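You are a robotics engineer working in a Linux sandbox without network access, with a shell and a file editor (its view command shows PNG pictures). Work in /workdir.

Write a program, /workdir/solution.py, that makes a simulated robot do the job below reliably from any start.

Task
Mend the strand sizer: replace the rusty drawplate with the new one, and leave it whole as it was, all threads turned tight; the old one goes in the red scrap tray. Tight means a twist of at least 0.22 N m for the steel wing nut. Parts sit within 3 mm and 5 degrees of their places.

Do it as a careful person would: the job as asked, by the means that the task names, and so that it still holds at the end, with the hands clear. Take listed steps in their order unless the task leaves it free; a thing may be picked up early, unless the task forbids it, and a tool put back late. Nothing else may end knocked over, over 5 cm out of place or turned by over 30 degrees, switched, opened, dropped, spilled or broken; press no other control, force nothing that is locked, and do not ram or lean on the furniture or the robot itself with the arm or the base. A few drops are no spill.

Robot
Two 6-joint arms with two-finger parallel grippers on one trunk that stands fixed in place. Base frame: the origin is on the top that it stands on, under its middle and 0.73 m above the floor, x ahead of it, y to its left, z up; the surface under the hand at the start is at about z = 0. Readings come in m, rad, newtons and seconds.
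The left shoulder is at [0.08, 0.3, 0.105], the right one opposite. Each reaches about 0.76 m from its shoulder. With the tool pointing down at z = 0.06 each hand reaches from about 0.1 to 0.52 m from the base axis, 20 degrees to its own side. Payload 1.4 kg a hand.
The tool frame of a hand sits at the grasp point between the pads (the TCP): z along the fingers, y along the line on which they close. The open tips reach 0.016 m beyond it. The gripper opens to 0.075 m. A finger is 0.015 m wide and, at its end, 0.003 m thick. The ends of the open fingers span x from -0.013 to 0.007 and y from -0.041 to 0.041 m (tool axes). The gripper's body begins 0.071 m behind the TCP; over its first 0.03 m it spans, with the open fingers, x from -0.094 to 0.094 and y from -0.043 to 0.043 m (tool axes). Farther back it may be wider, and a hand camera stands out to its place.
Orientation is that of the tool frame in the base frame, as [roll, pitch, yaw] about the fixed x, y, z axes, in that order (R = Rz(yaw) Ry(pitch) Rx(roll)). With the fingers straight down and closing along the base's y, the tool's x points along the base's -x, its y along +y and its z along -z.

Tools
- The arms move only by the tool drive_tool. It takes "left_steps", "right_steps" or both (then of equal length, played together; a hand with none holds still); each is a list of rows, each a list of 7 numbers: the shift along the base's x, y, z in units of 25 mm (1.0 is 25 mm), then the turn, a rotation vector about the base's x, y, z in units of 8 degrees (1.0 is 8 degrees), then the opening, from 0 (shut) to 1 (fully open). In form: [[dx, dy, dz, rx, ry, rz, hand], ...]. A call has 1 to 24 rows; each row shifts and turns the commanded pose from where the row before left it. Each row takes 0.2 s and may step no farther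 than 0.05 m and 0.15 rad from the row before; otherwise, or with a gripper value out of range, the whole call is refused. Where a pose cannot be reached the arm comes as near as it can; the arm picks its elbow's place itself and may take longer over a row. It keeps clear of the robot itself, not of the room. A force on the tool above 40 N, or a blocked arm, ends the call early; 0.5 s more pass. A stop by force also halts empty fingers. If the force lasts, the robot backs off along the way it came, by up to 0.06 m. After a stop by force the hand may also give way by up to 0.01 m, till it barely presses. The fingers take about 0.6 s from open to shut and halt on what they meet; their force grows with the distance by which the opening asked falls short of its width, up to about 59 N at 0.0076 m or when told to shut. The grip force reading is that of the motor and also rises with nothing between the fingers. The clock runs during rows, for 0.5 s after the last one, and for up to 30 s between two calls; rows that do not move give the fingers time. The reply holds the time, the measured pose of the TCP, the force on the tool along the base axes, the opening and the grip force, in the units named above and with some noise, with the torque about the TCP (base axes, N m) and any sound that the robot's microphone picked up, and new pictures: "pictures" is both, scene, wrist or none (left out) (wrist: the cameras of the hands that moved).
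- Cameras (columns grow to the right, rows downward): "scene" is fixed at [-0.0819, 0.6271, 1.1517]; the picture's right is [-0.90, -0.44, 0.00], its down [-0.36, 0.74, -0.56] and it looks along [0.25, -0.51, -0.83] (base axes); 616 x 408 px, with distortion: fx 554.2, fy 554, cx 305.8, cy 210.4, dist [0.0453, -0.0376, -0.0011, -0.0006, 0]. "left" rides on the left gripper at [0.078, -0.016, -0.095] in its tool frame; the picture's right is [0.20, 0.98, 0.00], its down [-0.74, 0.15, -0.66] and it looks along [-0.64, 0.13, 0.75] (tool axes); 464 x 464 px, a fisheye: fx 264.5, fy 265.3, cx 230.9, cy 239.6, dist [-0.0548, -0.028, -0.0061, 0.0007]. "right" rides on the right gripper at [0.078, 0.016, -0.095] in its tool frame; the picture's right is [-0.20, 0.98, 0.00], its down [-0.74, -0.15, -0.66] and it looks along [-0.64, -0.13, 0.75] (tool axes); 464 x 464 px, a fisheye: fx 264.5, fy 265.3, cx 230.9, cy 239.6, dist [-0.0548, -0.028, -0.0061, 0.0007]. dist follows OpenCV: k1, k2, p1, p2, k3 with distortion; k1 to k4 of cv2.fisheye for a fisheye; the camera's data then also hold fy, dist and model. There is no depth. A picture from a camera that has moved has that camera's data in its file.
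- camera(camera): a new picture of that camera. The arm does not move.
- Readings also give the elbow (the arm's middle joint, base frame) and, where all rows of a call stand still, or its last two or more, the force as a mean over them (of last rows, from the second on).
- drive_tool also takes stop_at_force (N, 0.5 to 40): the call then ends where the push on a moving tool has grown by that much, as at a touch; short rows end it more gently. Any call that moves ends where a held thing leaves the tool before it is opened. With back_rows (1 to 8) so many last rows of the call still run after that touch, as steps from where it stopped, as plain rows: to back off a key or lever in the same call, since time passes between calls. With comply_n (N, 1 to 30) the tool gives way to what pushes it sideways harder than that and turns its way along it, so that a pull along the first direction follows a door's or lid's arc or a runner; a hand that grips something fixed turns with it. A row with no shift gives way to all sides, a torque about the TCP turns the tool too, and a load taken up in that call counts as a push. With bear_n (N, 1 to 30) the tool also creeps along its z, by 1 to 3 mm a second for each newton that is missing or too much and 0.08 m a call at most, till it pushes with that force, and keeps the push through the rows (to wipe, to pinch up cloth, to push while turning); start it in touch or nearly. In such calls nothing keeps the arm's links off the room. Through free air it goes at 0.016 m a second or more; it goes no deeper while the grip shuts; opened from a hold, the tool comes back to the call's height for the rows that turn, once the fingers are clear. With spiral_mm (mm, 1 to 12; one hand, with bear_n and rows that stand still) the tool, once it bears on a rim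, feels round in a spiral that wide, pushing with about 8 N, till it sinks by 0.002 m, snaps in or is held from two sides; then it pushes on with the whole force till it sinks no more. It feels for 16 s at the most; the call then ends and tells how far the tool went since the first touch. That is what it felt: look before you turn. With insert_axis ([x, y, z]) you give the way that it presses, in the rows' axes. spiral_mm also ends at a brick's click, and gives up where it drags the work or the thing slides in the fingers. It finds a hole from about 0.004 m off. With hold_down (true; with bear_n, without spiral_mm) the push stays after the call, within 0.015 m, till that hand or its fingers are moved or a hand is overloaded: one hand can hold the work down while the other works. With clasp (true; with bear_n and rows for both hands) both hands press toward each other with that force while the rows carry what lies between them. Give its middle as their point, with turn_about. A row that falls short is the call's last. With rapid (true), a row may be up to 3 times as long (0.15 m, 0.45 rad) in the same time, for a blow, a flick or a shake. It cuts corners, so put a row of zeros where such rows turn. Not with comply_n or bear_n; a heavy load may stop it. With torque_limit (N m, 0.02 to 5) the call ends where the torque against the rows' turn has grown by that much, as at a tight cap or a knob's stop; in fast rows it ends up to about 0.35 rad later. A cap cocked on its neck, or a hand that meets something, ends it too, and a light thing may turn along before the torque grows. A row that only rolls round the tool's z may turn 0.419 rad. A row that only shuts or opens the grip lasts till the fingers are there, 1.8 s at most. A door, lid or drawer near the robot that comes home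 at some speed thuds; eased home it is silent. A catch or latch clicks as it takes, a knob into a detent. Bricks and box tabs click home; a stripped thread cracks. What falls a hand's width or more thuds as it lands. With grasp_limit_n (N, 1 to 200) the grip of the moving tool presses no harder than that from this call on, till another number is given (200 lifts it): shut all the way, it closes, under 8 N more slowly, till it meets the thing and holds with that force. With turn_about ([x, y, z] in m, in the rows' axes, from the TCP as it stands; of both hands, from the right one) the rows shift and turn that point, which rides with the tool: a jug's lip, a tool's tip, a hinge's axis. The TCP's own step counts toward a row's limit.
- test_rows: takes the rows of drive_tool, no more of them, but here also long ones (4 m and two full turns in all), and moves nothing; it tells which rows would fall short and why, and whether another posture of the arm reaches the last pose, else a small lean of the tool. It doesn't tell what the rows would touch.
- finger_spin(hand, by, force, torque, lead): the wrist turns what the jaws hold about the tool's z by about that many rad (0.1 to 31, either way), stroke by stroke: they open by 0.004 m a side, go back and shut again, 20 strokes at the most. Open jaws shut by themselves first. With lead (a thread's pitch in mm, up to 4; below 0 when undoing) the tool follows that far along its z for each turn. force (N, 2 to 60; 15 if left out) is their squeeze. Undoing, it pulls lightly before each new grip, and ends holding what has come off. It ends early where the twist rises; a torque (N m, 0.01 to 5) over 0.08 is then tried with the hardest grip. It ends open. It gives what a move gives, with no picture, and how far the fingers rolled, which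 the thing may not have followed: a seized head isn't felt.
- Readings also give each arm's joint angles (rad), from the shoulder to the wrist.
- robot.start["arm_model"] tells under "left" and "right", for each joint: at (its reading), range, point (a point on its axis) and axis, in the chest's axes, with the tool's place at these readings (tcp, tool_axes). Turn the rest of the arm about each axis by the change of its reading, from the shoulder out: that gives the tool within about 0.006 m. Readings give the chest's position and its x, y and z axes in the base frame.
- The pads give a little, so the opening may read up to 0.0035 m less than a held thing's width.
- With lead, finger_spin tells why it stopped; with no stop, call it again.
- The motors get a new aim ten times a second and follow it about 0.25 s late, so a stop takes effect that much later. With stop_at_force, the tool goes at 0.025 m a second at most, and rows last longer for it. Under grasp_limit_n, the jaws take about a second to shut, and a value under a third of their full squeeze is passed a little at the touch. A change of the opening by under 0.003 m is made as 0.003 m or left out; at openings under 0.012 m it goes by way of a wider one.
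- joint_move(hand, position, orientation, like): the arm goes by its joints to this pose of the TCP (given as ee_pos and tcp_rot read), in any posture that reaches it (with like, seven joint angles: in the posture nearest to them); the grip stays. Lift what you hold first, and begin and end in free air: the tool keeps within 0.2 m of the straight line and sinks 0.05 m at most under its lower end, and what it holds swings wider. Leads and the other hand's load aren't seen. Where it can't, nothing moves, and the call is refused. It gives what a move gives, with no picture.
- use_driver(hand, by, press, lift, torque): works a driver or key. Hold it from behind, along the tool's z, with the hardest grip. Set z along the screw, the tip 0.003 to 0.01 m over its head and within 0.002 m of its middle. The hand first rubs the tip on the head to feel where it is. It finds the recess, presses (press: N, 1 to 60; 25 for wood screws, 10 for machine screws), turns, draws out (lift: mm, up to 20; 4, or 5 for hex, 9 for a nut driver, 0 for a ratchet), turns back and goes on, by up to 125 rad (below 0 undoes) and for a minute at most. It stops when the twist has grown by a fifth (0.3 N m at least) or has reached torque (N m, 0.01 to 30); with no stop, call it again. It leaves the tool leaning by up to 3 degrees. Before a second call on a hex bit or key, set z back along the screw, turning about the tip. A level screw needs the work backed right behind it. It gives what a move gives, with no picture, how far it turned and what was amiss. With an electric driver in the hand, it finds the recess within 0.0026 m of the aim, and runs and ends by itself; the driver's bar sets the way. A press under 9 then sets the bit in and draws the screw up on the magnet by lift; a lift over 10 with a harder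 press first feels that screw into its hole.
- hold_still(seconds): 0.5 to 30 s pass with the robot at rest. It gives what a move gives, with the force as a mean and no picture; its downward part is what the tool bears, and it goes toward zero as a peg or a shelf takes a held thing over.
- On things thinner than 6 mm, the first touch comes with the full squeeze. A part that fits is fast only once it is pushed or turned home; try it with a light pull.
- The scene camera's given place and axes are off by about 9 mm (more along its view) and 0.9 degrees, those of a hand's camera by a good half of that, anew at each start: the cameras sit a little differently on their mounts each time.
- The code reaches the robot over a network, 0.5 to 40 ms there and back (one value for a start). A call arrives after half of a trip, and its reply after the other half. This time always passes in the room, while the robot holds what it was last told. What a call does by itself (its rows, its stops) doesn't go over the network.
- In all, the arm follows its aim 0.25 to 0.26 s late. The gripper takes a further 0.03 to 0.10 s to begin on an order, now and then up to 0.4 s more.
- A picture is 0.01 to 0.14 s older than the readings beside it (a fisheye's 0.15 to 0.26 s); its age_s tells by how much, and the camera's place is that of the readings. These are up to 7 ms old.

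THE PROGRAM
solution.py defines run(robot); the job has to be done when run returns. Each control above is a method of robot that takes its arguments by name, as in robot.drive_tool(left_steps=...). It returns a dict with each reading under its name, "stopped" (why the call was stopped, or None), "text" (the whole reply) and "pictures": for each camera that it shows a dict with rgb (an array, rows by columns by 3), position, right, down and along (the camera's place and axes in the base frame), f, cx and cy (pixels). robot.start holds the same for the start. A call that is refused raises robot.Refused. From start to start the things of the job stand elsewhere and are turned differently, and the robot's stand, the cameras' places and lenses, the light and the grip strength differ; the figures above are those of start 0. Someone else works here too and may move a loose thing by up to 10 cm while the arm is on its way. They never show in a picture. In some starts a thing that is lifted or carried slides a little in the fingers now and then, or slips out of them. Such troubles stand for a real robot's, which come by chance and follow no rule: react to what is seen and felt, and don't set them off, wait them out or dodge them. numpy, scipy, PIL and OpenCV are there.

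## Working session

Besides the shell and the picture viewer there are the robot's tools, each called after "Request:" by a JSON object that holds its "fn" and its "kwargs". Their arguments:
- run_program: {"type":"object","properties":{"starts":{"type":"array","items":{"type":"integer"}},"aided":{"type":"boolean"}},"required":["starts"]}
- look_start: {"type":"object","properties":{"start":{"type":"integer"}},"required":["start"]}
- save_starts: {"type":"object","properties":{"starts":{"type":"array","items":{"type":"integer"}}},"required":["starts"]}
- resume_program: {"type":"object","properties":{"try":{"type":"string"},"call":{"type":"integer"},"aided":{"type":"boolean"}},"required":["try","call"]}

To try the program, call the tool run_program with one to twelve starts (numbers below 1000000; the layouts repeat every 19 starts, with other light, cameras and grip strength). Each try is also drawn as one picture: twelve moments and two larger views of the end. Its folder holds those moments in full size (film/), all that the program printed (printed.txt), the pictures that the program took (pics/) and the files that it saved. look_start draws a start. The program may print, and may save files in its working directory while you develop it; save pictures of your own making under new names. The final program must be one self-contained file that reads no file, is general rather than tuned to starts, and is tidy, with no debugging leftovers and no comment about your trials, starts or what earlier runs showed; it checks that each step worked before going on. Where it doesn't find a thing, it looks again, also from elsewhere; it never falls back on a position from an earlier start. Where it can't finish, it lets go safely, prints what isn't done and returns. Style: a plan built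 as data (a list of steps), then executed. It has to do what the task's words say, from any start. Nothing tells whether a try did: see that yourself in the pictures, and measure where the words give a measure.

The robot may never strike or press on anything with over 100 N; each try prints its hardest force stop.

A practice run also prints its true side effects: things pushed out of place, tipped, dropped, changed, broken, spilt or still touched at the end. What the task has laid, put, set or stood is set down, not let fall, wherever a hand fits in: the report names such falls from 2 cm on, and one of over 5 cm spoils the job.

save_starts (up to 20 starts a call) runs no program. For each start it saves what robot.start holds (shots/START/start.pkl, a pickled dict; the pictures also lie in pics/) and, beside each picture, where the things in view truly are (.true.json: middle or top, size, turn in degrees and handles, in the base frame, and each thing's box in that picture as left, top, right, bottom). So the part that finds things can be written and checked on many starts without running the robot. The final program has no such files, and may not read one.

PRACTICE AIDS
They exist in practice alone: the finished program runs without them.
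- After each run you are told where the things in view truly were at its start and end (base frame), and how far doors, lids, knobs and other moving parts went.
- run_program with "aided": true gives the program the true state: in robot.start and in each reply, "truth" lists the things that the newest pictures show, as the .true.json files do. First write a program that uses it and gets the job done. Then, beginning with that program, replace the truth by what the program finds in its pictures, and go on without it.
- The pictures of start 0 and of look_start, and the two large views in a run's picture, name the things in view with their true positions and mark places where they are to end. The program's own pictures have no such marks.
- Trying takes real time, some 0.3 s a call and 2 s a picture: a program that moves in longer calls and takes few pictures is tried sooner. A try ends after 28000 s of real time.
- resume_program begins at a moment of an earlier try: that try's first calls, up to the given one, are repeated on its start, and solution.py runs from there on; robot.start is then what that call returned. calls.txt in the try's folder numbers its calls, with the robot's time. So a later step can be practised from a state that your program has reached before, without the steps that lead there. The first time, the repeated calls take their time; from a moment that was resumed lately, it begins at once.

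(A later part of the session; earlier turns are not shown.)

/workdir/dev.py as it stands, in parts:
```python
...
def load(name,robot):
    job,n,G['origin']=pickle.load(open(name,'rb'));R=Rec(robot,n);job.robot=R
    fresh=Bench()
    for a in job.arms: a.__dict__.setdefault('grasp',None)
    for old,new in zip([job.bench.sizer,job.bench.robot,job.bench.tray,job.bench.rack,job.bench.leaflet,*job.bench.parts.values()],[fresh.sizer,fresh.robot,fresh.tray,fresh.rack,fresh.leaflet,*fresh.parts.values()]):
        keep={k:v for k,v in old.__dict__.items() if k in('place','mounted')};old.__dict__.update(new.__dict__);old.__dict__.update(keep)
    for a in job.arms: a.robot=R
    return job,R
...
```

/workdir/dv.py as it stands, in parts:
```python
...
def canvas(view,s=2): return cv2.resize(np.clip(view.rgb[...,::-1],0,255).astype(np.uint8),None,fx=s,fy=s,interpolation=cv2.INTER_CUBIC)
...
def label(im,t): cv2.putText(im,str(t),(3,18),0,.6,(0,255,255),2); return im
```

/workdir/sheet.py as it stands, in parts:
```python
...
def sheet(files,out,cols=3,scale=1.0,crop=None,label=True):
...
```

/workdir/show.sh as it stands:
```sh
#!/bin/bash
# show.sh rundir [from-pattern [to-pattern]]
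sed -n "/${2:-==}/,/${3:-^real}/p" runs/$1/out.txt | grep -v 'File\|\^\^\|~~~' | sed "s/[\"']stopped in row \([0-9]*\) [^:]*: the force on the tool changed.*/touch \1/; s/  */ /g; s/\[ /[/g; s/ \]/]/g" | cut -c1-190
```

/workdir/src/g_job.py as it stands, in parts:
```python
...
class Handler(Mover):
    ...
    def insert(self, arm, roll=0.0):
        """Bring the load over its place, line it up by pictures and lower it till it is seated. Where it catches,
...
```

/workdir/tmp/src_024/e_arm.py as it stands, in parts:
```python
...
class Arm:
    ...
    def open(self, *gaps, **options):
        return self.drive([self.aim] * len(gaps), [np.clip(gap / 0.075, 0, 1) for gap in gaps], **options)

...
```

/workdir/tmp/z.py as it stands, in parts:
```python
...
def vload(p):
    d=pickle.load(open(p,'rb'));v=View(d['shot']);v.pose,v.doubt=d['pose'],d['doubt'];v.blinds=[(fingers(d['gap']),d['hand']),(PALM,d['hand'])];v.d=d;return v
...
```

```bash
cd /workdir && ./show.sh 024_start98 '== 7' 'GAVE' | grep -v '^ settle\|^ look' | head -70; echo; ./show.sh 024_start99 '== 7' 'GAVE' | grep -v '^ settle\|^ look' | head -110
```

```text
== 7 put_on new plate call 258 t=454.2 real 1320
 choose #258 t=454.2 new plate right [0. 0. 50.] w 3/24 makeshift 0.00 lean 0 roll 87
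 go #260 t=462.4 tool [32.11 374.12 164.89] roll -0 lag [0.1 -0.1 -0.1] F [-2.4 0.4 -1.6] Tz 0.01 gap 75.0
 go #262 t=467.1 tool [-1.18 -251.07 87.09] roll 87 lag [-0.2 -0.1 -0.1] F [0.1 1.5 1.] Tz 0.02 gap 55.2
 follow #264 t=468.0 new plate True [-0.84 -251.76 6.01 -0. 0. 0.01]
 follow #266 t=470.1 new plate True [-1.01 -251.17 6.16 -0. -0. -0.15]
 grip #268 t=472.5 tool [-0.65 -250.97 56.29] roll 87 lag [-0.3 -0.1 0.2] F [0.2 0.3 0.4] Tz -0.04 gap 2.0
 felt 1 held [-0.31 0.48 50.28] change [-0.28 0.6 -0.14 -0.8 0.55 0.19] at [-0.31 -250.42 30.43 -0.68 0.29 0.02]
 truth [('drawplate', 1, -250, 58, -90.0, 0)]
 lift #270 t=474.0 tool [0.09 -250.93 80.7] roll 87 lag [0.5 -0.1 -1.3] F [-0.6 -0.7 -2.] Tz -0.00 gap 2.0
 go #273 t=481.3 tool [-45. -0.42 140.26] roll 25 lag [-0.2 0.7 -0.1] F [-1.6 -0.7 -1.8] Tz -0.00 gap 1.9
 go #274 t=482.5 tool [-11.65 -0.03 139.55] roll 29 lag [0. 0. 0.] F [-5.1 -1.39 -1.6] Tz -0.17 gap 1.9
 felt 1 held [-1.06 0.61 50.77] change [-0.13 0.75 -0.48 2.59 -0.87 -0.46] at [-16.67 2.11 88.19 2.45 2.27 -1.66]
 truth [('drawplate', -15, 2, 108, -92.0, 4)]
 felt True held [-1.2 0.98 50.77] change [-0.37 0.15 -0.01 -0.02 0.34 -0.35] at [-16.33 1.21 86.84 0.71 3.78 -1.84]
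 truth [('drawplate', -14, 2, 107, -92.0, 5)]
 lower #288 t=493.8 above 1.9 tool [-13.46 -6.72 128.66] roll 30 lag [-17.9 -5.7 6.5] F [-5.7 0.41 16.] Tz -0.42 gap 2.3
 felt 1 held [-1.59 0.68 50.95] change [0.3 0.38 -0.19 1.61 -0.51 -0.52] at [-11.87 -5.56 98.66 0.86 1.29 -0.81]
 truth [('drawplate', -2, 1, 120, -89.0, 12)]
 felt False held [-1.59 0.68 50.95] change [0. 0. 0. 0. 0. 0.] at [10.77 0.47 87.02 0.07 -1.8 0.55]
 truth [('drawplate', 18, 7, 108, -87.0, 11)]
 ! 302 [touch 6
 lower #302 t=509.6 above 4.0 tool [10.81 1.8 130.9] roll 36 lag [0. 0. 0.] F [-1. -1.8 -1.2] Tz 0.01 gap 2.0
 felt False held [-1.59 0.68 50.95] change [0. 0. 0. 0. 0. 0.] at [18.88 1.03 105.57 0.2 -3.46 0.78]
 truth [('drawplate', 19, 7, 126, -87.0, 11)]
 felt False held [-1.59 0.68 50.95] change [0. 0. 0. 0. 0. 0.] at [0.46 1.42 86.24 0.03 -0.15 -0.04]
 truth [('drawplate', 1, 7, 106, -89.0, 11)]
 ! 313 [touch 4
 lower #313 t=522.0 above 2.6 tool [0.67 2.02 129.59] roll 34 lag [0. 0. 0.] F [1.1 1.8 3.2] Tz 0.03 gap 2.0
 felt False held [-1.59 0.68 50.95] change [0. 0. 0. 0. 0. 0.] at [0.23 1.71 88.12 0.52 -0.31 -0.12]
 truth [('drawplate', 1, 8, 108, -89.0, 11)]
 felt False held [-1.59 0.68 50.95] change [0. 0. 0. 0. 0. 0.] at [-0.71 -0.31 87.57 0.09 0.25 -0.05]
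 truth [('drawplate', 0, 6, 108, -89.0, 11)]
 ! 319 [touch 5
 lower #319 t=529.0 above 2.3 tool [1.87 0.46 129.28] roll 34 lag [0. 0. 0.] F [-0.8 -1.9 -2.6] Tz -0.02 gap 2.0
 felt False held [-1.59 0.68 50.95] change [0. 0. 0. 0. 0. 0.] at [-0.3 -2.04 88.59 0.09 -0.02 0.15]
 truth [('drawplate', 1, 4, 109, -89.0, 11)]
 felt False held [-1.59 0.68 50.95] change [0. 0. 0. 0. 0. 0.] at [0.72 2.35 87.87 0.17 -0.17 0.1]
 truth [('drawplate', 2, 8, 108, -89.0, 11)]
 ! 330 [touch 4
 lower #330 t=539.8 above 3.1 tool [0.82 4.65 130.02] roll 33 lag [0. 0. 0.] F [-0.9 -0.7 -1.3] Tz 0.01 gap 2.0
 felt False held [-1.59 0.68 50.95] change [0. 0. 0. 0. 0. 0.] at [0.37 3.83 88.35 -0.21 0.05 0.22]
 truth [('drawplate', 1, 10, 109, -89.0, 11)]
 felt False held [-1.59 0.68 50.95] change [0. 0. 0. 0. 0. 0.] at [-0.61 -2.55 86.52 -0.1 0.14 0.23]
 truth [('drawplate', 0, 4, 107, -89.0, 11)]
 ! 339 [touch 4
 lower #339 t=548.5 above 1.9 tool [0.17 0.84 128.85] roll 34 lag [0. 0. 0.] F [-0.5 -0.4 -0.5] Tz -0.02 gap 2.0
Trouble: the new plate does not go in
 go #341 t=550.3 tool [1.33 1.59 139.98] roll 34 lag [0.1 0.3 -1.] F [1.4 2.5 -0.2] Tz 0.03 gap 2.0
 felt False held [-1.59 0.68 50.95] change [0. 0. 0. 0. 0. 0.] at [0.58 1.12 89.4 0.24 -0.13 -0.01]
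 truth [('drawplate', 2, 6, 109, -89.0, 11)]
 felt False held [-1.59 0.68 50.95] change [0. 0. 0. 0. 0. 0.] at [0.84 -0.34 87.52 -0.19 -0.04 -0.05]
 truth [('drawplate', 2, 5, 107, -89.0, 10)]
 ! 346 ['stopped in row 1 (right hand): the held thing left the tool; the commanded pose is now the meas']
Trouble: the new plate has slipped out of the fingers
 go #349 t=560.8 tool [19.69 -1.36 151.67] roll -57 lag [0. -0.5 -0.2] F [0.9 0.7 0.8] Tz 0.01 gap 20.0
 truth [('drawplate', 0, 5, 78, -90.0, 36)]
 go #352 t=564.6 tool [11.59 16.82 151.98] roll -0 lag [0.6 0.1 0.1] F [-1.4 -1.9 -1.1] Tz -0.03 gap 74.8
 go #354 t=567.3 tool [-8.47 18.14 151.85] roll 58 lag [0.8 -0.4 -0.1] F [0.6 0.2 -0.3] Tz -0.02 gap 74.8
 seated #355 t=567.3 new plate False 
 seated #355 t=567.3 new plate False 
 seated #355 t=567.3 new plate False 
 go #357 t=577.1 tool [19.96 -0.07 159.83] roll -57 lag [-0.1 0.3 -0.2] F [1. 1.5 0.4] Tz -0.02 gap 74.8
 go #359 t=579.9 tool [12.04 15.91 160.32] roll -1 lag [0.1 -1.2 0.3] F [-1. -1.7 -0.9] Tz -0.04 gap 74.8
 go #361 t=582.5 tool [-7.53 18.3 160.01] roll 57 lag [0.6 -0.3 -0.1] F [0.6 1.2 0.6] Tz -0.04 gap 74.8
 oddities #362 t=582.5 view 358 454@[29. -0. 22.] 76@[9. 158. 0.]
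 oddities #362 t=582.5 view 360 420@[21. 25. 22.] 76@[77. 95. 0.]
 oddities #362 t=582.5 view 362 506@[-6. 24. 22.]
 go #364 t=589.1 tool [-24.58 -117.74 185.05] roll 45 lag [0.2 0.7 -0.2] F [0.3 0.5 0.9] Tz -0.02 gap 74.8
 go #366 t=591.2 tool [-24.64 -119.02 185.11] roll -25 lag [0.2 -0.3 0.1] F [0.3 -1.1 -1.4] Tz 0.02 gap 74.8

== 7 put_on new plate call 256 t=423.7 real 1236
 choose #256 t=423.7 new plate right [0. 0. 50.] w 3/24 makeshift 0.00 lean 0 roll 74
 go #258 t=431.2 tool [-25.02 317.28 164.3] roll -0 lag [1.3 -0.9 -0.7] F [0.3 -0.2 -0.] Tz -0.01 gap 75.0
 go #260 t=435.9 tool [-2.6 -250.24 87.22] roll 74 lag [-1.3 -0.4 0.5] F [0.19 -0.9 -0.2] Tz -0.02 gap 42.8
 follow #262 t=436.8 new plate True [-1.17 -249.78 5.99 -0. -0. 0.02]
 follow #264 t=439.0 new plate True [-1.12 -249.24 6.53 -0. -0. 0.2]
 grip #267 t=442.1 tool [-0.39 -249.22 56.16] roll 74 lag [-0.1 -0.2 -0.9] F [-1.6 0.02 0.2] Tz -0.00 gap 2.0
 ! 268 ['stopped in row 4 (right hand): the held thing left the tool; the commanded pose is now the meas']
Trouble: the new plate has slipped out of the fingers
 go #271 t=451.2 tool [13.08 -262.51 133.25] roll -56 lag [-0.1 0.7 -0.8] F [0.51 0.39 -0.8] Tz 0.03 gap 20.0
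 truth [('drawplate', 0, -251, 34, -90.0, 0)]
 go #274 t=454.9 tool [18.43 -244.85 133.95] roll -0 lag [0.3 -0.6 -0.] F [-1.22 -1.08 -0.8] Tz -0.05 gap 75.0
 go #276 t=457.6 tool [5.06 -230.38 134.26] roll 56 lag [0.7 0.1 0.5] F [1.52 0.98 1.] Tz 0.02 gap 75.0
 seated #277 t=457.6 new plate True [-0.84 -251.27 6.47 -0. 0. 0.13]
 choose #277 t=457.6 new plate right [0. 0. 50.] w 3/24 makeshift 0.00 lean 0 roll -105
 go #279 t=468.1 tool [-2.41 -249.52 87.69] roll -106 lag [-1.1 1.8 0.8] F [-0.31 -0.9 0.7] Tz -0.03 gap 75.0
 follow #281 t=469.3 new plate True [-0.74 -251.14 5.47 -0. 0. -179.74]
 follow #284 t=472.1 new plate True [-0.53 -251.27 4.88 -0. -0. -179.63]
 grip #286 t=474.5 tool [-0.9 -251.98 53.9] roll -105 lag [-0.6 -0.9 -0.6] F [0.72 1.39 0.3] Tz -0.01 gap 2.0
 felt True held [0.76 0.31 49.02] change [0.07 0.12 0. -0.06 0.11 0.12] at [0.55 -250.86 30.66 0.44 0.08 -179.33]
 truth [('drawplate', 1, -251, 60, -90.0, 0)]
 lift #288 t=476.1 tool [0.1 -251.44 79.68] roll -105 lag [0.5 -0.3 -0.8] F [0.99 -0.42 -0.9] Tz -0.00 gap 2.0
 go #291 t=484.8 tool [-44.58 -0. 138.64] roll 28 lag [0.2 -0.5 -0.4] F [-0.82 -1.39 -2.6] Tz 0.01 gap 2.0
 go #292 t=485.9 tool [0.59 0.81 139.11] roll 34 lag [0.4 0.3 0.1] F [-0.01 -0.8 -2.4] Tz 0.01 gap 2.0
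 felt 1 held [0.95 0.09 49.2] change [0.23 -0.19 -0.18 -0.25 0.31 -0.6] at [-1.58 1.02 88.44 0.43 0.35 -0.76]
 truth [('drawplate', 0, 0, 116, 90.0, 1)]
 felt 2 held [-0.42 -0.15 53.26] change [0.26 1.41 -4.05 0.35 -0.1 0.52] at [0.76 1.69 82.65 0.42 0.16 0.72]
 truth [('drawplate', 1, 0, 114, 90.0, 1)]
 ! 302 [touch 4
 lower #302 t=494.7 above 0.5 tool [-0.36 -0.56 129.76] roll 34 lag [0. 0. 0.] F [-1.82 -1.27 -2.3] Tz -0.02 gap 2.0
 ! 303 [touch 5
 lower #303 t=496.9 above 25.9 tool [-0.21 4.23 103.49] roll 34 lag [0. 0. 0.] F [-2.32 -1.46 -1.2] Tz -0.02 gap 2.0
 felt False held [-0.42 -0.15 53.26] change [0. 0. 0. 0. 0. 0.] at [0.93 6.3 88.65 2.08 -0.66 0.26]
 truth [('drawplate', 0, -2, 125, 90.0, 23)]
 felt False held [-0.42 -0.15 53.26] change [0. 0. 0. 0. 0. 0.] at [0.18 1.47 87.45 0.59 -0.31 0.25]
 truth [('drawplate', -1, -6, 123, 90.0, 25)]
 lower #311 t=506.7 above -0.9 tool [-0.3 -0.19 128.31] roll 34 lag [-0.3 0.1 -0.9] F [-0.63 -2.09 -1.8] Tz 0.02 gap 2.0
 ! 312 [touch 6
 lower #312 t=509.3 above 13.7 tool [-0.58 0.36 91.3] roll 34 lag [0. 0. 0.] F [-1.65 -3.28 1.5] Tz 0.05 gap 2.0
 felt False held [-0.42 -0.15 53.26] change [0. 0. 0. 0. 0. 0.] at [0.98 0.18 88.35 0.27 -0.4 0.07]
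 truth [('drawplate', 0, -9, 129, 89.0, 37)]
 felt False held [-0.42 -0.15 53.26] change [0. 0. 0. 0. 0. 0.] at [0.83 0.51 86.22 0.12 -0.4 0.03]
 truth [('drawplate', 1, -8, 127, 89.0, 37)]
 lower #323 t=521.8 above -2.2 tool [-0.52 0.71 127.07] roll 34 lag [-0.2 -1. -2.4] F [1.33 1.98 0.7] Tz -0.00 gap 2.0
 ! 325 [touch 4
 lower #325 t=525.3 above 13.7 tool [0.09 -1.26 91.25] roll 34 lag [0. 0. 0.] F [-1.04 -2.28 1.4] Tz 0.02 gap 2.0
 felt False held [-0.42 -0.15 53.26] change [0. 0. 0. 0. 0. 0.] at [1.13 0.95 87.11 0.53 -0.21 0.21]
 truth [('drawplate', 0, -8, 128, 89.0, 38)]
 felt False held [-0.42 -0.15 53.26] change [0. 0. 0. 0. 0. 0.] at [0.34 -0.92 86.42 0.39 -0.01 0.22]
 truth [('drawplate', -1, -10, 126, 90.0, 38)]
 lower #333 t=535.4 above -2.3 tool [0.22 -2.06 127.] roll 34 lag [0.8 0.1 -2.6] F [1.22 1.18 -0.1] Tz 0.02 gap 2.0
 ! 335 [touch 5
 lower #335 t=539.2 above 13.7 tool [-0.44 -1.93 91.26] roll 34 lag [0. 0. 0.] F [-2.21 -0.67 3.2] Tz 0.03 gap 2.0
 felt False held [-0.42 -0.15 53.26] change [0. 0. 0. 0. 0. 0.] at [0.28 1.52 87.41 0.45 -0.13 0.17]
 truth [('drawplate', 0, -7, 128, 89.0, 38)]
 felt False held [-0.42 -0.15 53.26] change [0. 0. 0. 0. 0. 0.] at [1.07 3.67 86.87 1.07 -0.62 -0.23]
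 truth [('drawplate', 0, -6, 127, 89.0, 38)]
 lower #346 t=551.1 above -1.8 tool [-0.41 2.71 127.45] roll 34 lag [-0.2 1.2 -2.8] F [2.42 1.46 -0.8] Tz -0.01 gap 2.0
 ! 348 [touch 4
 lower #348 t=554.8 above 13.5 tool [0.07 -0.55 91.06] roll 34 lag [0. 0. 0.] F [-2.04 -2.87 3.4] Tz 0.02 gap 2.0
 felt False held [-0.42 -0.15 53.26] change [0. 0. 0. 0. 0. 0.] at [0.54 1.11 86.46 0.56 -0.04 0.07]
 truth [('drawplate', 0, -8, 127, 90.0, 38)]
 felt False held [-0.42 -0.15 53.26] change [0. 0. 0. 0. 0. 0.] at [-1.16 -3.21 86.72 0.4 -0.07 0.04]
 truth [('drawplate', -2, -12, 127, 89.0, 38)]
 lower #359 t=567.5 above -1.8 tool [0.35 -3.08 127.43] roll 35 lag [-0.7 0.2 -2.8] F [1.23 1.88 -0.5] Tz -0.04 gap 2.0
 ! 360 [touch 6
 lower #360 t=570.0 above 14.0 tool [0.13 -3.27 91.53] roll 35 lag [0. 0. 0.] F [-1.84 -2.77 0.4] Tz -0.02 gap 2.0
Trouble: the new plate does not go in
 go #362 t=573.4 tool [-0.41 0.79 143.19] roll 34 lag [0.1 1.4 0.] F [0.23 2. -0.] Tz 0.02 gap 2.0
 felt False held [-0.42 -0.15 53.26] change [0. 0. 0. 0. 0. 0.] at [1.62 1.64 90.08 1.12 -0.73 -0.25]
 truth [('drawplate', 0, -7, 130, 89.0, 38)]
 felt False held [-0.42 -0.15 53.26] change [0. 0. 0. 0. 0. 0.] at [0.02 1. 86.24 0.58 -0.21 0.08]
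 truth [('drawplate', 0, -8, 127, 89.0, 38)]
 lower #374 t=585.1 above -1.9 tool [-0.07 -0.51 127.32] roll 34 lag [0.7 1.8 -1.2] F [0.94 2.29 -2.] Tz 0.01 gap 2.0
 ! 376 [touch 4
 lower #376 t=588.8 above 13.6 tool [-0.63 -1.87 91.12] roll 34 lag [0. 0. 0.] F [-0.52 -0.99 2.4] Tz -0.00 gap 2.0
 felt False held [-0.42 -0.15 53.26] change [0. 0. 0. 0. 0. 0.] at [0.22 0.84 86.83 0.32 -0.17 0.24]
 truth [('drawplate', 0, -8, 128, 90.0, 39)]
 felt False held [-0.42 -0.15 53.26] change [0. 0. 0. 0. 0. 0.] at [0.3 0.97 86.93 0.36 -0.18 0.26]
 truth [('drawplate', 0, -8, 128, 89.0, 39)]
 lower #381 t=597.4 above -1.1 tool [-1.1 -0.44 128.14] roll 34 lag [-0.4 1.4 -2.2] F [0.52 1.09 -0.3] Tz -0.04 gap 2.0
 ! 383 [touch 4
 lower #383 t=601.0 above 13.5 tool [-0.35 -0.91 91.02] roll 34 lag [0. 0. 0.] F [-2.21 -0.87 3.5] Tz 0.01 gap 2.0
 felt False held [-0.42 -0.15 53.26] change [0. 0. 0. 0. 0. 0.] at [0.95 0.67 87.41 0.54 -0.4 0.14]
 felt False held [-0.42 -0.15 53.26] change [0. 0. 0. 0. 0. 0.] at [1.06 1.39 87.47 0.43 -0.45 0.11]
 lower #391 t=610.6 above -3.0 tool [-0.47 0.14 126.25] roll 34 lag [-0.1 -0.9 -2.7] F [1.44 2.38 -0.8] Tz -0.00 gap 2.0
 ! 393 [touch 4
 lower #393 t=614.3 above 13.5 tool [-0.04 -1.71 91.03] roll 34 lag [0. 0. 0.] F [-1.03 -1.88 3.4] Tz 0.02 gap 2.0
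 felt False held [-0.42 -0.15 53.26] change [0. 0. 0. 0. 0. 0.] at [0.96 1. 86.19 0.42 -0.38 -0.08]
 felt False held [-0.42 -0.15 53.26] change [0. 0. 0. 0. 0. 0.] at [-0.12 -0.92 86.3 0.36 -0.38 -0.06]
 truth [('drawplate', -1, -10, 127, 89.0, 39)]
 lower #404 t=626.3 above -1.4 tool [-0.79 -2.19 127.88] roll 34 lag [-0.6 1.3 -2.4] F [1.22 1.48 -0.8] Tz 0.03 gap 2.0
 ! 405 [touch 6
 lower #405 t=629.1 above 13.7 tool [-0.26 -2.76 91.28] roll 35 lag [0. 0. 0.] F [0.82 1.49 1.4] Tz 0.01 gap 2.0
 felt False held [-0.42 -0.15 53.26] change [0. 0. 0. 0. 0. 0.] at [0.25 -0.09 86.76 0.75 -0.54 0.32]
 truth [('drawplate', -1, -9, 128, 89.0, 38)]
 felt False held [-0.42 -0.15 53.26] change [0. 0. 0. 0. 0. 0.] at [1.25 2.62 86.9 0.66 -0.56 -0.16]
 lower #413 t=638.8 above -2.4 tool [-1.09 2.9 126.81] roll 34 lag [-0.4 1.5 -2.5] F [1.23 1.88 0.7] Tz 0.04 gap 2.0
 ! 415 [touch 5
 lower #415 t=642.7 above 13.1 tool [-0.14 -0.96 90.66] roll 34 lag [0. 0. 0.] F [-1.52 -1.08 2.6] Tz -0.01 gap 2.0
 felt 2 held [0.99 0.32 48.09] change [-0.51 -1.43 5.16 -31.58 -0.29 0.89] at [0.36 0.06 92.35 -31.38 -0.68 0.98]
 truth [('drawplate', 0, -7, 128, 89.0, 39)]
 felt False held [0.99 0.32 48.09] change [0. 0. 0. 0. 0. 0.] at [0.67 16.72 97.43 3.62 -0.47 0.34]
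 truth [('drawplate', 0, -14, 127, 89.0, 26)]
 lower #430 t=658.0 above 2.2 tool [0.84 -10.88 119.58] roll 35 lag [3.8 19.8 7.7] F [-3.12 5.55 6.3] Tz -0.14 gap 2.0
Trouble: the new plate does not go in
 go #435 t=663.8 tool [-0.81 -24.14 129.68] roll 36 lag [-0.9 0.4 -1.7] F [-0.06 2.4 2.8] Tz -0.01 gap 2.0
 felt False held [0.99 0.32 48.09] change [0. 0. 0. 0. 0. 0.] at [-1.86 -2.29 88.44 -0.81 0.76 0.27]
 truth [('drawplate', -1, -30, 124, 90.0, 43)]
 felt False held [0.99 0.32 48.09] change [0. 0. 0. 0. 0. 0.] at [1.41 1.82 87.24 0.18 -0.24 0.14]
```

```bash
cd /workdir && for d in runs/02[1-4]_*; do echo -n "$d: "; sed -n '/== 7/,/== 8/p' $d/out.txt | grep '^  lower' | awk '{printf "%s ", $5}' | cut -c1-120; echo; done
```

```text
runs/021_start38: -1.9 0.3 

runs/021_start39: -1.5 -0.6 

runs/021_start40: -2.5 2.0 

runs/021_start42: -2.5 0.9 

runs/021_start43: -1.4 -1.8 

runs/021_start45: -1.5 -2.7 

runs/021_start46: -2.8 -0.1 

runs/021_start47: -1.3 -0.1 

runs/021_start48: 
runs/021_start49: 
runs/021_start51: -1.7 0.6 

runs/021_start53: -1.8 0.2 

runs/022_start57: 
runs/022_start58: 
runs/022_start59: 
runs/022_start60: 
runs/022_start61: 
runs/022_start63: 
runs/022_start64: 
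runs/022_start65: 
runs/022_start68: 
runs/022_start69: 
runs/022_start70: 
runs/022_start74: 
runs/023_start76: -2.0 1.3 

runs/023_start77: -2.0 -0.6 

runs/023_start78: 
runs/023_start79: 
runs/023_start80: 1.6 1.8 -1.3 -2.0 

runs/023_start81: 
runs/023_start82: 
runs/023_start83: 5.2 -3.5 -3.7 

runs/023_start84: 
runs/023_start85: 2.4 2.3 3.5 -1.5 -1.5 

runs/023_start86: 
runs/023_start87: -2.3 0.9 

runs/024_start88: -1.3 -0.9 

runs/024_start89: -1.7 -1.7 

runs/024_start90: 
runs/024_start91: -2.3 4.5 -2.4 4.3 -1.9 4.5 -2.2 4.4 -0.4 37.9 -1.5 38.0 -4.5 27.4 -0.0 26.6 -1.0 25.6 -0.6 25.8 -0.9 26.0 -3.0 25.7 -1.3

runs/024_start92: 3.4 -0.9 48.9 -2.2 -4.5 

runs/024_start93: 2.8 -2.7 -1.3 

runs/024_start94: 
runs/024_start95: -0.7 4.0 0.6 2.7 

runs/024_start96: -0.3 1.2 

runs/024_start97: -2.2 0.9 

runs/024_start98: 1.9 4.0 2.6 2.3 3.1 1.9 

runs/024_start99: 0.5 25.9 -0.9 13.7 -2.2 13.7 -2.3 13.7 -1.8 13.5 -1.8 14.0 -1.9 13.6 -1.1 13.5 -3.0 13.5 -1.4 13.7 -2.4 13.1 2.2 0.8 19.
```

```bash
cd /workdir && export OMP_NUM_THREADS=1 OPENBLAS_NUM_THREADS=1 && cat > tmp/pl.py <<'E'
import sys,glob,re,pickle,numpy as np
sys.path.insert(0,'/workdir')
np.set_printoptions(precision=1,suppress=True,linewidth=200)
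for run in sorted(glob.glob('runs/02[1-4]_*')):
    L=open(run+'/out.txt').read()
    if '== 7' not in L: continue
    L=L[L.index('== 7'):].split('== 8')[0].split('\n');k=0;out=[]
    for a,b in zip(L,L[1:]+['']):
        if a.startswith('  lower'):
            k+=1;out.append('   lower '+a.split()[4])
            if k>=2: break
        if a.startswith('  look') and 'felt' in b:
            n=int(a.split()[1]);d=pickle.load(open(f'{run}/views/{n:04d}.pkl','rb'))
            P=d['pose']@d['hand']@d['held'];mid=P[:3,3]+P[:3,2]*.0275
            t=[t for t in d['truth'] or [] if 'new' in t['name'] or ('drawplate' in t['name'] and 'rust' not in t['name'])]
            if t and d['origin'] is not None: out.append(f"   {n} felt {b.split()[1]:5} est-true {(mid-(np.array(t[0]['centre'])-d['origin']))*1000} tilt true {t[0]['tilt']} est {np.degrees(np.arccos(P[2,2])):.1f} held {d['held'][:3,3]*1000}")
    print(run);print('\n'.join(out))
E
timeout 200 python3 tmp/pl.py | grep -v '^$' | head -170
```

```text
runs/021_start38
   256 felt True  est-true [-0.4 -0.6 -0.9] tilt true 1 est 0.1 held [ 0.1  0.2 49.9]
   261 felt True  est-true [-0.2  0.3  0.9] tilt true 1 est 0.4 held [-0.2 -0.1 49.9]
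   263 felt True  est-true [0.8 0.3 0.2] tilt true 0 est 0.0 held [-0.3 -0.3 49.9]
   lower -1.9
   lower 0.3
runs/021_start39
   257 felt True  est-true [-1.4 -0.5 -0.3] tilt true 0 est 0.1 held [-0.1  0.3 49.2]
   262 felt 1     est-true [-0.2  0.5 -0.7] tilt true 0 est 0.1 held [-0.8 -0.3 50.5]
   264 felt True  est-true [ 0.4  0.8 -0.7] tilt true 0 est 0.1 held [-0.9 -0.3 50.5]
   lower -1.5
   lower -0.6
runs/021_start40
   265 felt True  est-true [-1.2  0.9 -0.3] tilt true 0 est 0.6 held [ 8.6  0.5 49.1]
   270 felt False est-true [-3.   1.3  0. ] tilt true 1 est 0.2 held [ 8.6  0.5 49.1]
   272 felt 1     est-true [0.2 0.3 2.1] tilt true 1 est 0.5 held [ 8.1  0.  48.4]
   lower -2.5
   lower 2.0
runs/021_start42
   259 felt True  est-true [-1.  -1.2  1.3] tilt true 1 est 0.3 held [ 0.3  0.  49.7]
   264 felt False est-true [-2.3 -0.6  0.9] tilt true 1 est 0.5 held [ 0.3  0.  49.7]
   267 felt False est-true [-0.1 -0.2  0.4] tilt true 0 est 0.6 held [ 0.3  0.  49.7]
   lower -2.5
   lower 0.9
runs/021_start43
   258 felt 1     est-true [ 0.3  0.  -3.8] tilt true 0 est 3.1 held [ 6.7  0.  53.7]
   263 felt 1     est-true [-0.   1.4 -2.9] tilt true 3 est 1.9 held [ 4.3 -0.5 52.6]
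   267 felt True  est-true [ 1.4  1.  -2.7] tilt true 1 est 0.1 held [ 4.3 -0.6 52.6]
   lower -1.4
   lower -1.8
runs/021_start45
   268 felt True  est-true [ 0.6 -0.1  0.7] tilt true 0 est 0.2 held [-0.4 -0.5 50. ]
   273 felt 1     est-true [-0.5  0.3 -2.9] tilt true 0 est 0.5 held [-0.9 -0.6 53. ]
   275 felt True  est-true [ 0.5  1.5 -3.2] tilt true 0 est 0.2 held [-1.  -0.6 53. ]
   lower -1.5
   lower -2.7
runs/021_start46
   257 felt True  est-true [-0.2  1.1  0.1] tilt true 0 est 0.1 held [-0.5 -0.1 49.6]
   262 felt 1     est-true [ 0.7  0.  -0.1] tilt true 2 est 1.8 held [-1.  -0.3 56.3]
   264 felt True  est-true [-0.5  0.7 -0.3] tilt true 1 est 1.5 held [-1.  -0.3 56.3]
   lower -2.8
   lower -0.1
runs/021_start47
   252 felt True  est-true [-1.5 -0.2  0.5] tilt true 0 est 0.5 held [-10.    0.6  50.8]
   257 felt True  est-true [-1.1  1.3 -0.3] tilt true 1 est 0.5 held [-9.9  0.3 50.8]
   259 felt True  est-true [0.1 0.4 0.9] tilt true 1 est 0.5 held [-10.    0.1  50.8]
   lower -1.3
   lower -0.1
runs/021_start49
runs/021_start51
   244 felt 1     est-true [-0.4 -0.3  9.3] tilt true 0 est 3.4 held [ 1.2  0.7 41.2]
   249 felt 1     est-true [0.  0.5 0.7] tilt true 4 est 3.6 held [-0.5  0.1 49.9]
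   255 felt True  est-true [-0.4  0.3  0.4] tilt true 1 est 0.5 held [-0.6 -0.1 49.9]
   lower -1.7
   lower 0.6
runs/021_start53
   250 felt True  est-true [-0.8  0.1  0.4] tilt true 0 est 0.9 held [-0.2 -0.  50. ]
   255 felt True  est-true [-0.3 -0.3  0.7] tilt true 1 est 0.3 held [-0.4 -0.2 50. ]
   257 felt True  est-true [0.2 0.5 0.8] tilt true 0 est 0.1 held [-0.4 -0.2 50. ]
   lower -1.8
   lower 0.2
runs/023_start76
   257 felt True  est-true [-1.  -0.6  0.7] tilt true 1 est 0.0 held [-0.5  0.7 50.4]
   262 felt False est-true [-2.3  0.3  0.7] tilt true 1 est 0.3 held [-0.5  0.7 50.4]
   264 felt False est-true [-0.5 -0.   1.2] tilt true 1 est 0.1 held [-0.5  0.7 50.4]
   lower -2.0
   lower 1.3
runs/023_start77
   284 felt True  est-true [-1.6 -0.1 -0.2] tilt true 0 est 0.0 held [-0.2  0.3 50.5]
   289 felt 1     est-true [ 0.   1.1 -1.1] tilt true 1 est 0.7 held [-0.2 -0.2 51.7]
   291 felt True  est-true [ 1.   0.9 -0.7] tilt true 1 est 0.3 held [-0.3 -0.3 51.7]
   lower -2.0
   lower -0.6
runs/023_start80
   283 felt 1     est-true [ 0.3  1.5 -2. ] tilt true 0 est 0.4 held [-0.8 -0.7 53. ]
   288 felt True  est-true [-1.1  2.6 -2.1] tilt true 2 est 2.1 held [-0.8 -0.6 53. ]
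   290 felt True  est-true [-0.5  2.3 -2.3] tilt true 1 est 1.2 held [-0.9 -0.5 53. ]
   lower 1.6
   301 felt True  est-true [ 0.4  2.3 -2.6] tilt true 1 est 1.6 held [-0.9 -0.5 53. ]
   303 felt 1     est-true [ 0.4  1.1 -2.5] tilt true 1 est 0.6 held [-0.3 -0.3 52.8]
   lower 1.8
runs/023_start83
   303 felt True  est-true [-0.2  1.   1.5] tilt true 0 est 0.2 held [ 0.2 -0.1 49.7]
   308 felt True  est-true [-0.7 -0.1  0.7] tilt true 0 est 0.2 held [ 0.2 -0.  49.7]
   310 felt True  est-true [0.3 0.5 1.2] tilt true 1 est 0.1 held [ 0.2 -0.1 49.7]
   lower 5.2
   321 felt False est-true [-86.2  54.4 129.1] tilt true 77 est 0.3 held [ 0.2 -0.1 49.7]
   323 felt False est-true [-91.2  73.  131. ] tilt true 77 est 1.1 held [ 0.2 -0.1 49.7]
   327 felt False est-true [-112.8   78.5  132.5] tilt true 77 est 0.5 held [ 0.2 -0.1 49.7]
   331 felt False est-true [-139.6   -5.1  152.5] tilt true 77 est 5.8 held [ 0.2 -0.1 49.7]
   333 felt False est-true [-139.9   -6.7  150.6] tilt true 77 est 5.1 held [ 0.2 -0.1 49.7]
   335 felt False est-true [-138.1   -4.9  151.7] tilt true 77 est 6.6 held [ 0.2 -0.1 49.7]
   338 felt False est-true [ -27.2 -353.7  103.5] tilt true 77 est 0.1 held [ 0.2 -0.1 49.7]
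   340 felt False est-true [  -9.5 -347.2  102.2] tilt true 77 est 0.1 held [ 0.2 -0.1 49.7]
   342 felt False est-true [  -7.5 -326.3  102. ] tilt true 77 est 0.2 held [ 0.2 -0.1 49.7]
   347 felt False est-true [-105.5   57.9  106.2] tilt true 77 est 0.5 held [ 0.2 -0.1 49.7]
   350 felt False est-true [-104.5   58.4  103. ] tilt true 77 est 0.1 held [ 0.2 -0.1 49.7]
   lower -3.5
runs/023_start85
   485 felt 1     est-true [-1.6  1.1 -2.9] tilt true 0 est 1.2 held [-11.2  -0.5  53.9]
   490 felt True  est-true [-1.4  2.  -2.8] tilt true 1 est 0.5 held [-11.4  -0.5  53.9]
   493 felt True  est-true [ 1.   1.7 -2.1] tilt true 1 est 0.3 held [-11.4  -0.5  53.9]
   lower 2.4
   502 felt True  est-true [ 0.7  1.  -2.2] tilt true 1 est 0.2 held [-11.3  -0.6  53.9]
   505 felt True  est-true [ 0.6  1.6 -2.5] tilt true 1 est 0.2 held [-11.4  -0.5  53.9]
   lower 2.3
runs/023_start87
   261 felt 1     est-true [-0.5 -0.1 -3.5] tilt true 1 est 1.7 held [ 0.  -0.8 54.7]
   266 felt True  est-true [ 0.4  1.2 -3.9] tilt true 0 est 0.7 held [-0.  -0.7 54.7]
   269 felt 1     est-true [ 0.7  1.1 -5.8] tilt true 0 est 1.3 held [ 0.9 -0.7 56.7]
   lower -2.3
   lower 0.9
runs/024_start88
   303 felt True  est-true [-1.1 -1.  -0.2] tilt true 0 est 0.5 held [ 0.1  0.5 49.8]
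   308 felt 1     est-true [-0.9 -0.1  0.2] tilt true 1 est 0.4 held [-0.3 -0.2 49.9]
   310 felt 2     est-true [ 0.7 -0.1 -1.1] tilt true 1 est 0.4 held [-0.5 -0.5 51.5]
   lower -1.3
   lower -0.9
runs/024_start89
   273 felt True  est-true [-0.1  0.1  2.2] tilt true 0 est 0.3 held [-0.1 -0.3 49.5]
   278 felt 2     est-true [-0.2  0.6 -1.7] tilt true 0 est 0.5 held [-0.7 -0.4 52.4]
   281 felt True  est-true [ 0.2  0.6 -1.9] tilt true 1 est 0.5 held [-0.8 -0.5 52.4]
   lower -1.7
   lower -1.7
runs/024_start91
   292 felt 1     est-true [-0.8  0.3 24. ] tilt true 0 est 1.3 held [-0.1  0.1 50.8]
   297 felt 1     est-true [ -0.7 249.1  81.5] tilt true 0 est 1.4 held [-0.1  0.4 50.9]
   300 felt True  est-true [  0.6 251.1  80.4] tilt true 0 est 0.3 held [-0.1  0.5 50.9]
   lower -2.3
   lower 4.5
runs/024_start92
   326 felt True  est-true [-2.5  2.8 -1.2] tilt true 1 est 0.3 held [-0.7 -0.3 50.3]
   331 felt 1     est-true [0.9 0.1 4.6] tilt true 3 est 3.1 held [-1.1 -0.1 50.7]
   337 felt 2     est-true [ 1.5  1.4 -1.3] tilt true 2 est 1.5 held [-2.1 -0.5 55.7]
   lower 3.4
   345 felt 1     est-true [ 0.3  0.8 -2.9] tilt true 2 est 1.9 held [-2.4 -0.5 55.9]
   348 felt 2     est-true [ 1.6  2.5 -5.1] tilt true 0 est 0.3 held [-3.1 -0.7 59.3]
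   lower -0.9
runs/024_start93
   283 felt 1     est-true [-0.6 -0.4  0. ] tilt true 0 est 0.6 held [ 4.  -0.2 49.7]
   288 felt True  est-true [-1.5  0.9 -0. ] tilt true 1 est 0.4 held [ 4.  -0.3 49.7]
   293 felt 2     est-true [ 0.2  0.7 -0.8] tilt true 0 est 0.4 held [ 3.4 -0.4 51.2]
   lower 2.8
   301 felt True  est-true [ 1.   1.4 -1.9] tilt true 1 est 0.3 held [ 3.4 -0.4 51.2]
   306 felt 2     est-true [ 0.8  0.7 -1.8] tilt true 1 est 0.2 held [ 3.2 -0.5 51.5]
   lower -2.7
runs/024_start94
runs/024_start95
   296 felt 1     est-true [-2.7  0.5 -1.1] tilt true 0 est 1.8 held [ 0.7  1.4 49.8]
   301 felt False est-true [-2.5 -0.3  0.4] tilt true 2 est 0.5 held [ 0.7  1.4 49.8]
   303 felt 2     est-true [-1.1  0.1  3. ] tilt true 1 est 1.7 held [-0.3  0.4 47.6]
   lower -0.7
   lower 4.0
runs/024_start96
   278 felt 1     est-true [-0.8 -1.2  0.3] tilt true 0 est 0.5 held [-0.9 -0.4 50.4]
   283 felt False est-true [-0.1  0.2  0.8] tilt true 0 est 0.5 held [-0.9 -0.4 50.4]
   285 felt True  est-true [0.1 0.6 1. ] tilt true 0 est 0.3 held [-0.9 -0.3 50.4]
   lower -0.3
   lower 1.2
runs/024_start97
   261 felt True  est-true [-0.9  0.5 -1.1] tilt true 0 est 0.0 held [ 8.8 -0.3 48.8]
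   266 felt False est-true [-2.3  0.4 -0.1] tilt true 0 est 0.1 held [ 8.8 -0.3 48.8]
   268 felt False est-true [-0.1  0.3  0.9] tilt true 1 est 0.2 held [ 8.8 -0.3 48.8]
   lower -2.2
   lower 0.9
runs/024_start98
   270 felt 1     est-true [-1.2 -0.1 -0.1] tilt true 0 est 0.7 held [-0.3  0.5 50.3]
   275 felt 1     est-true [-0.6 -1.1  7.6] tilt true 4 est 3.3 held [-1.1  0.6 50.8]
   281 felt True  est-true [-0.5 -1.2  7.3] tilt true 5 est 3.8 held [-1.2  1.  50.8]
   lower 1.9
```

```bash
cd /workdir && export OMP_NUM_THREADS=1 OPENBLAS_NUM_THREADS=1 && cat dv.py | head -60; cat > tmp/pv.py <<'E'
import sys; sys.path.insert(0,'/workdir/tmp')
from feel import *
ims=[]
for run,n in [('024_start98',266),('024_start98',270),('024_start98',275),('024_start98',281),('024_start99',284),('024_start99',288),('024_start99',293),('024_start99',299)]:
    try: v=vload(f'runs/{run}/views/{n:04d}.pkl')
    except Exception as e: print(run,n,e);continue
    im=canvas(v,3)[3*150:3*464,3*140:3*320]
    ims.append(label(np.ascontiguousarray(im),f'{run} {n}'))
sheet(ims,'tmp/a.png',4)
E
ls runs/024_start99/views | tr '\n' ' ' | grep -o '02[89].*030[0-9]'; python3 tmp/pv.py
```

```text
import sys; sys.path[:0]=['/workdir/src','/workdir']
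import pickle, time
from c_view import *
from sheet import sheet
np.set_printoptions(precision=2,suppress=True,linewidth=170)
def toolpose(r,h): return pose(r[h+'_ee_pos'],Rotation.from_euler('xyz',r[h+'_tcp_rot']).as_matrix())
def canvas(view,s=2): return cv2.resize(np.clip(view.rgb[...,::-1],0,255).astype(np.uint8),None,fx=s,fy=s,interpolation=cv2.INTER_CUBIC)
def dots(im,px,col,s=2,r=1):
    for p in px: cv2.circle(im,tuple(np.round(((p+.5)*s-.5)*16).astype(int).tolist()),int(r*16),col,-1,cv2.LINE_AA,4)
def drawshape(im,view,shape,place,others=(),col=(255,0,255),s=2,r=0.7):
    o=Outline(view,shape,place,others,margin=0.5); dots(im,o.pixels(place),col,s,r)
def drawfit(im,f,s=2,r=0.8):
    if not hasattr(f,'good'): return
    px=f.outline.pixels(f.place); dots(im,px[f.good],(0,255,0),s,r); dots(im,px[~f.good],(0,0,255),s,r)
def mmdeg(x): return np.r_[x[:3]*1000,np.degrees(x[3:])]
def label(im,t): cv2.putText(im,str(t),(3,18),0,.6,(0,255,255),2); return im
028.pkl 0081.pkl 0085.pkl 0092.pkl 0098.pkl 0101.pkl 0153.pkl 0156.pkl 0163.pkl 0167.pkl 0170.pkl 0175.pkl 0178.pkl 0185.pkl 0191.pkl 0194.pkl 0198.pkl 0202.pkl 0209.pkl 0215.pkl 0218.pkl 0222.pkl 0225.pkl 0232.pkl 0236.pkl 0239.pkl 0243.pkl 0248.pkl 0256.pkl 0262.pkl 0264.pkl 0273.pkl 0275.pkl 0277.pkl 0281.pkl 0284.pkl 0288.pkl 0293.pkl 0295.pkl 0305.pkl 0307
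024_start99 299 [Errno 2] No such file or directory: 'runs/024_start99/views/0299.pkl'
```

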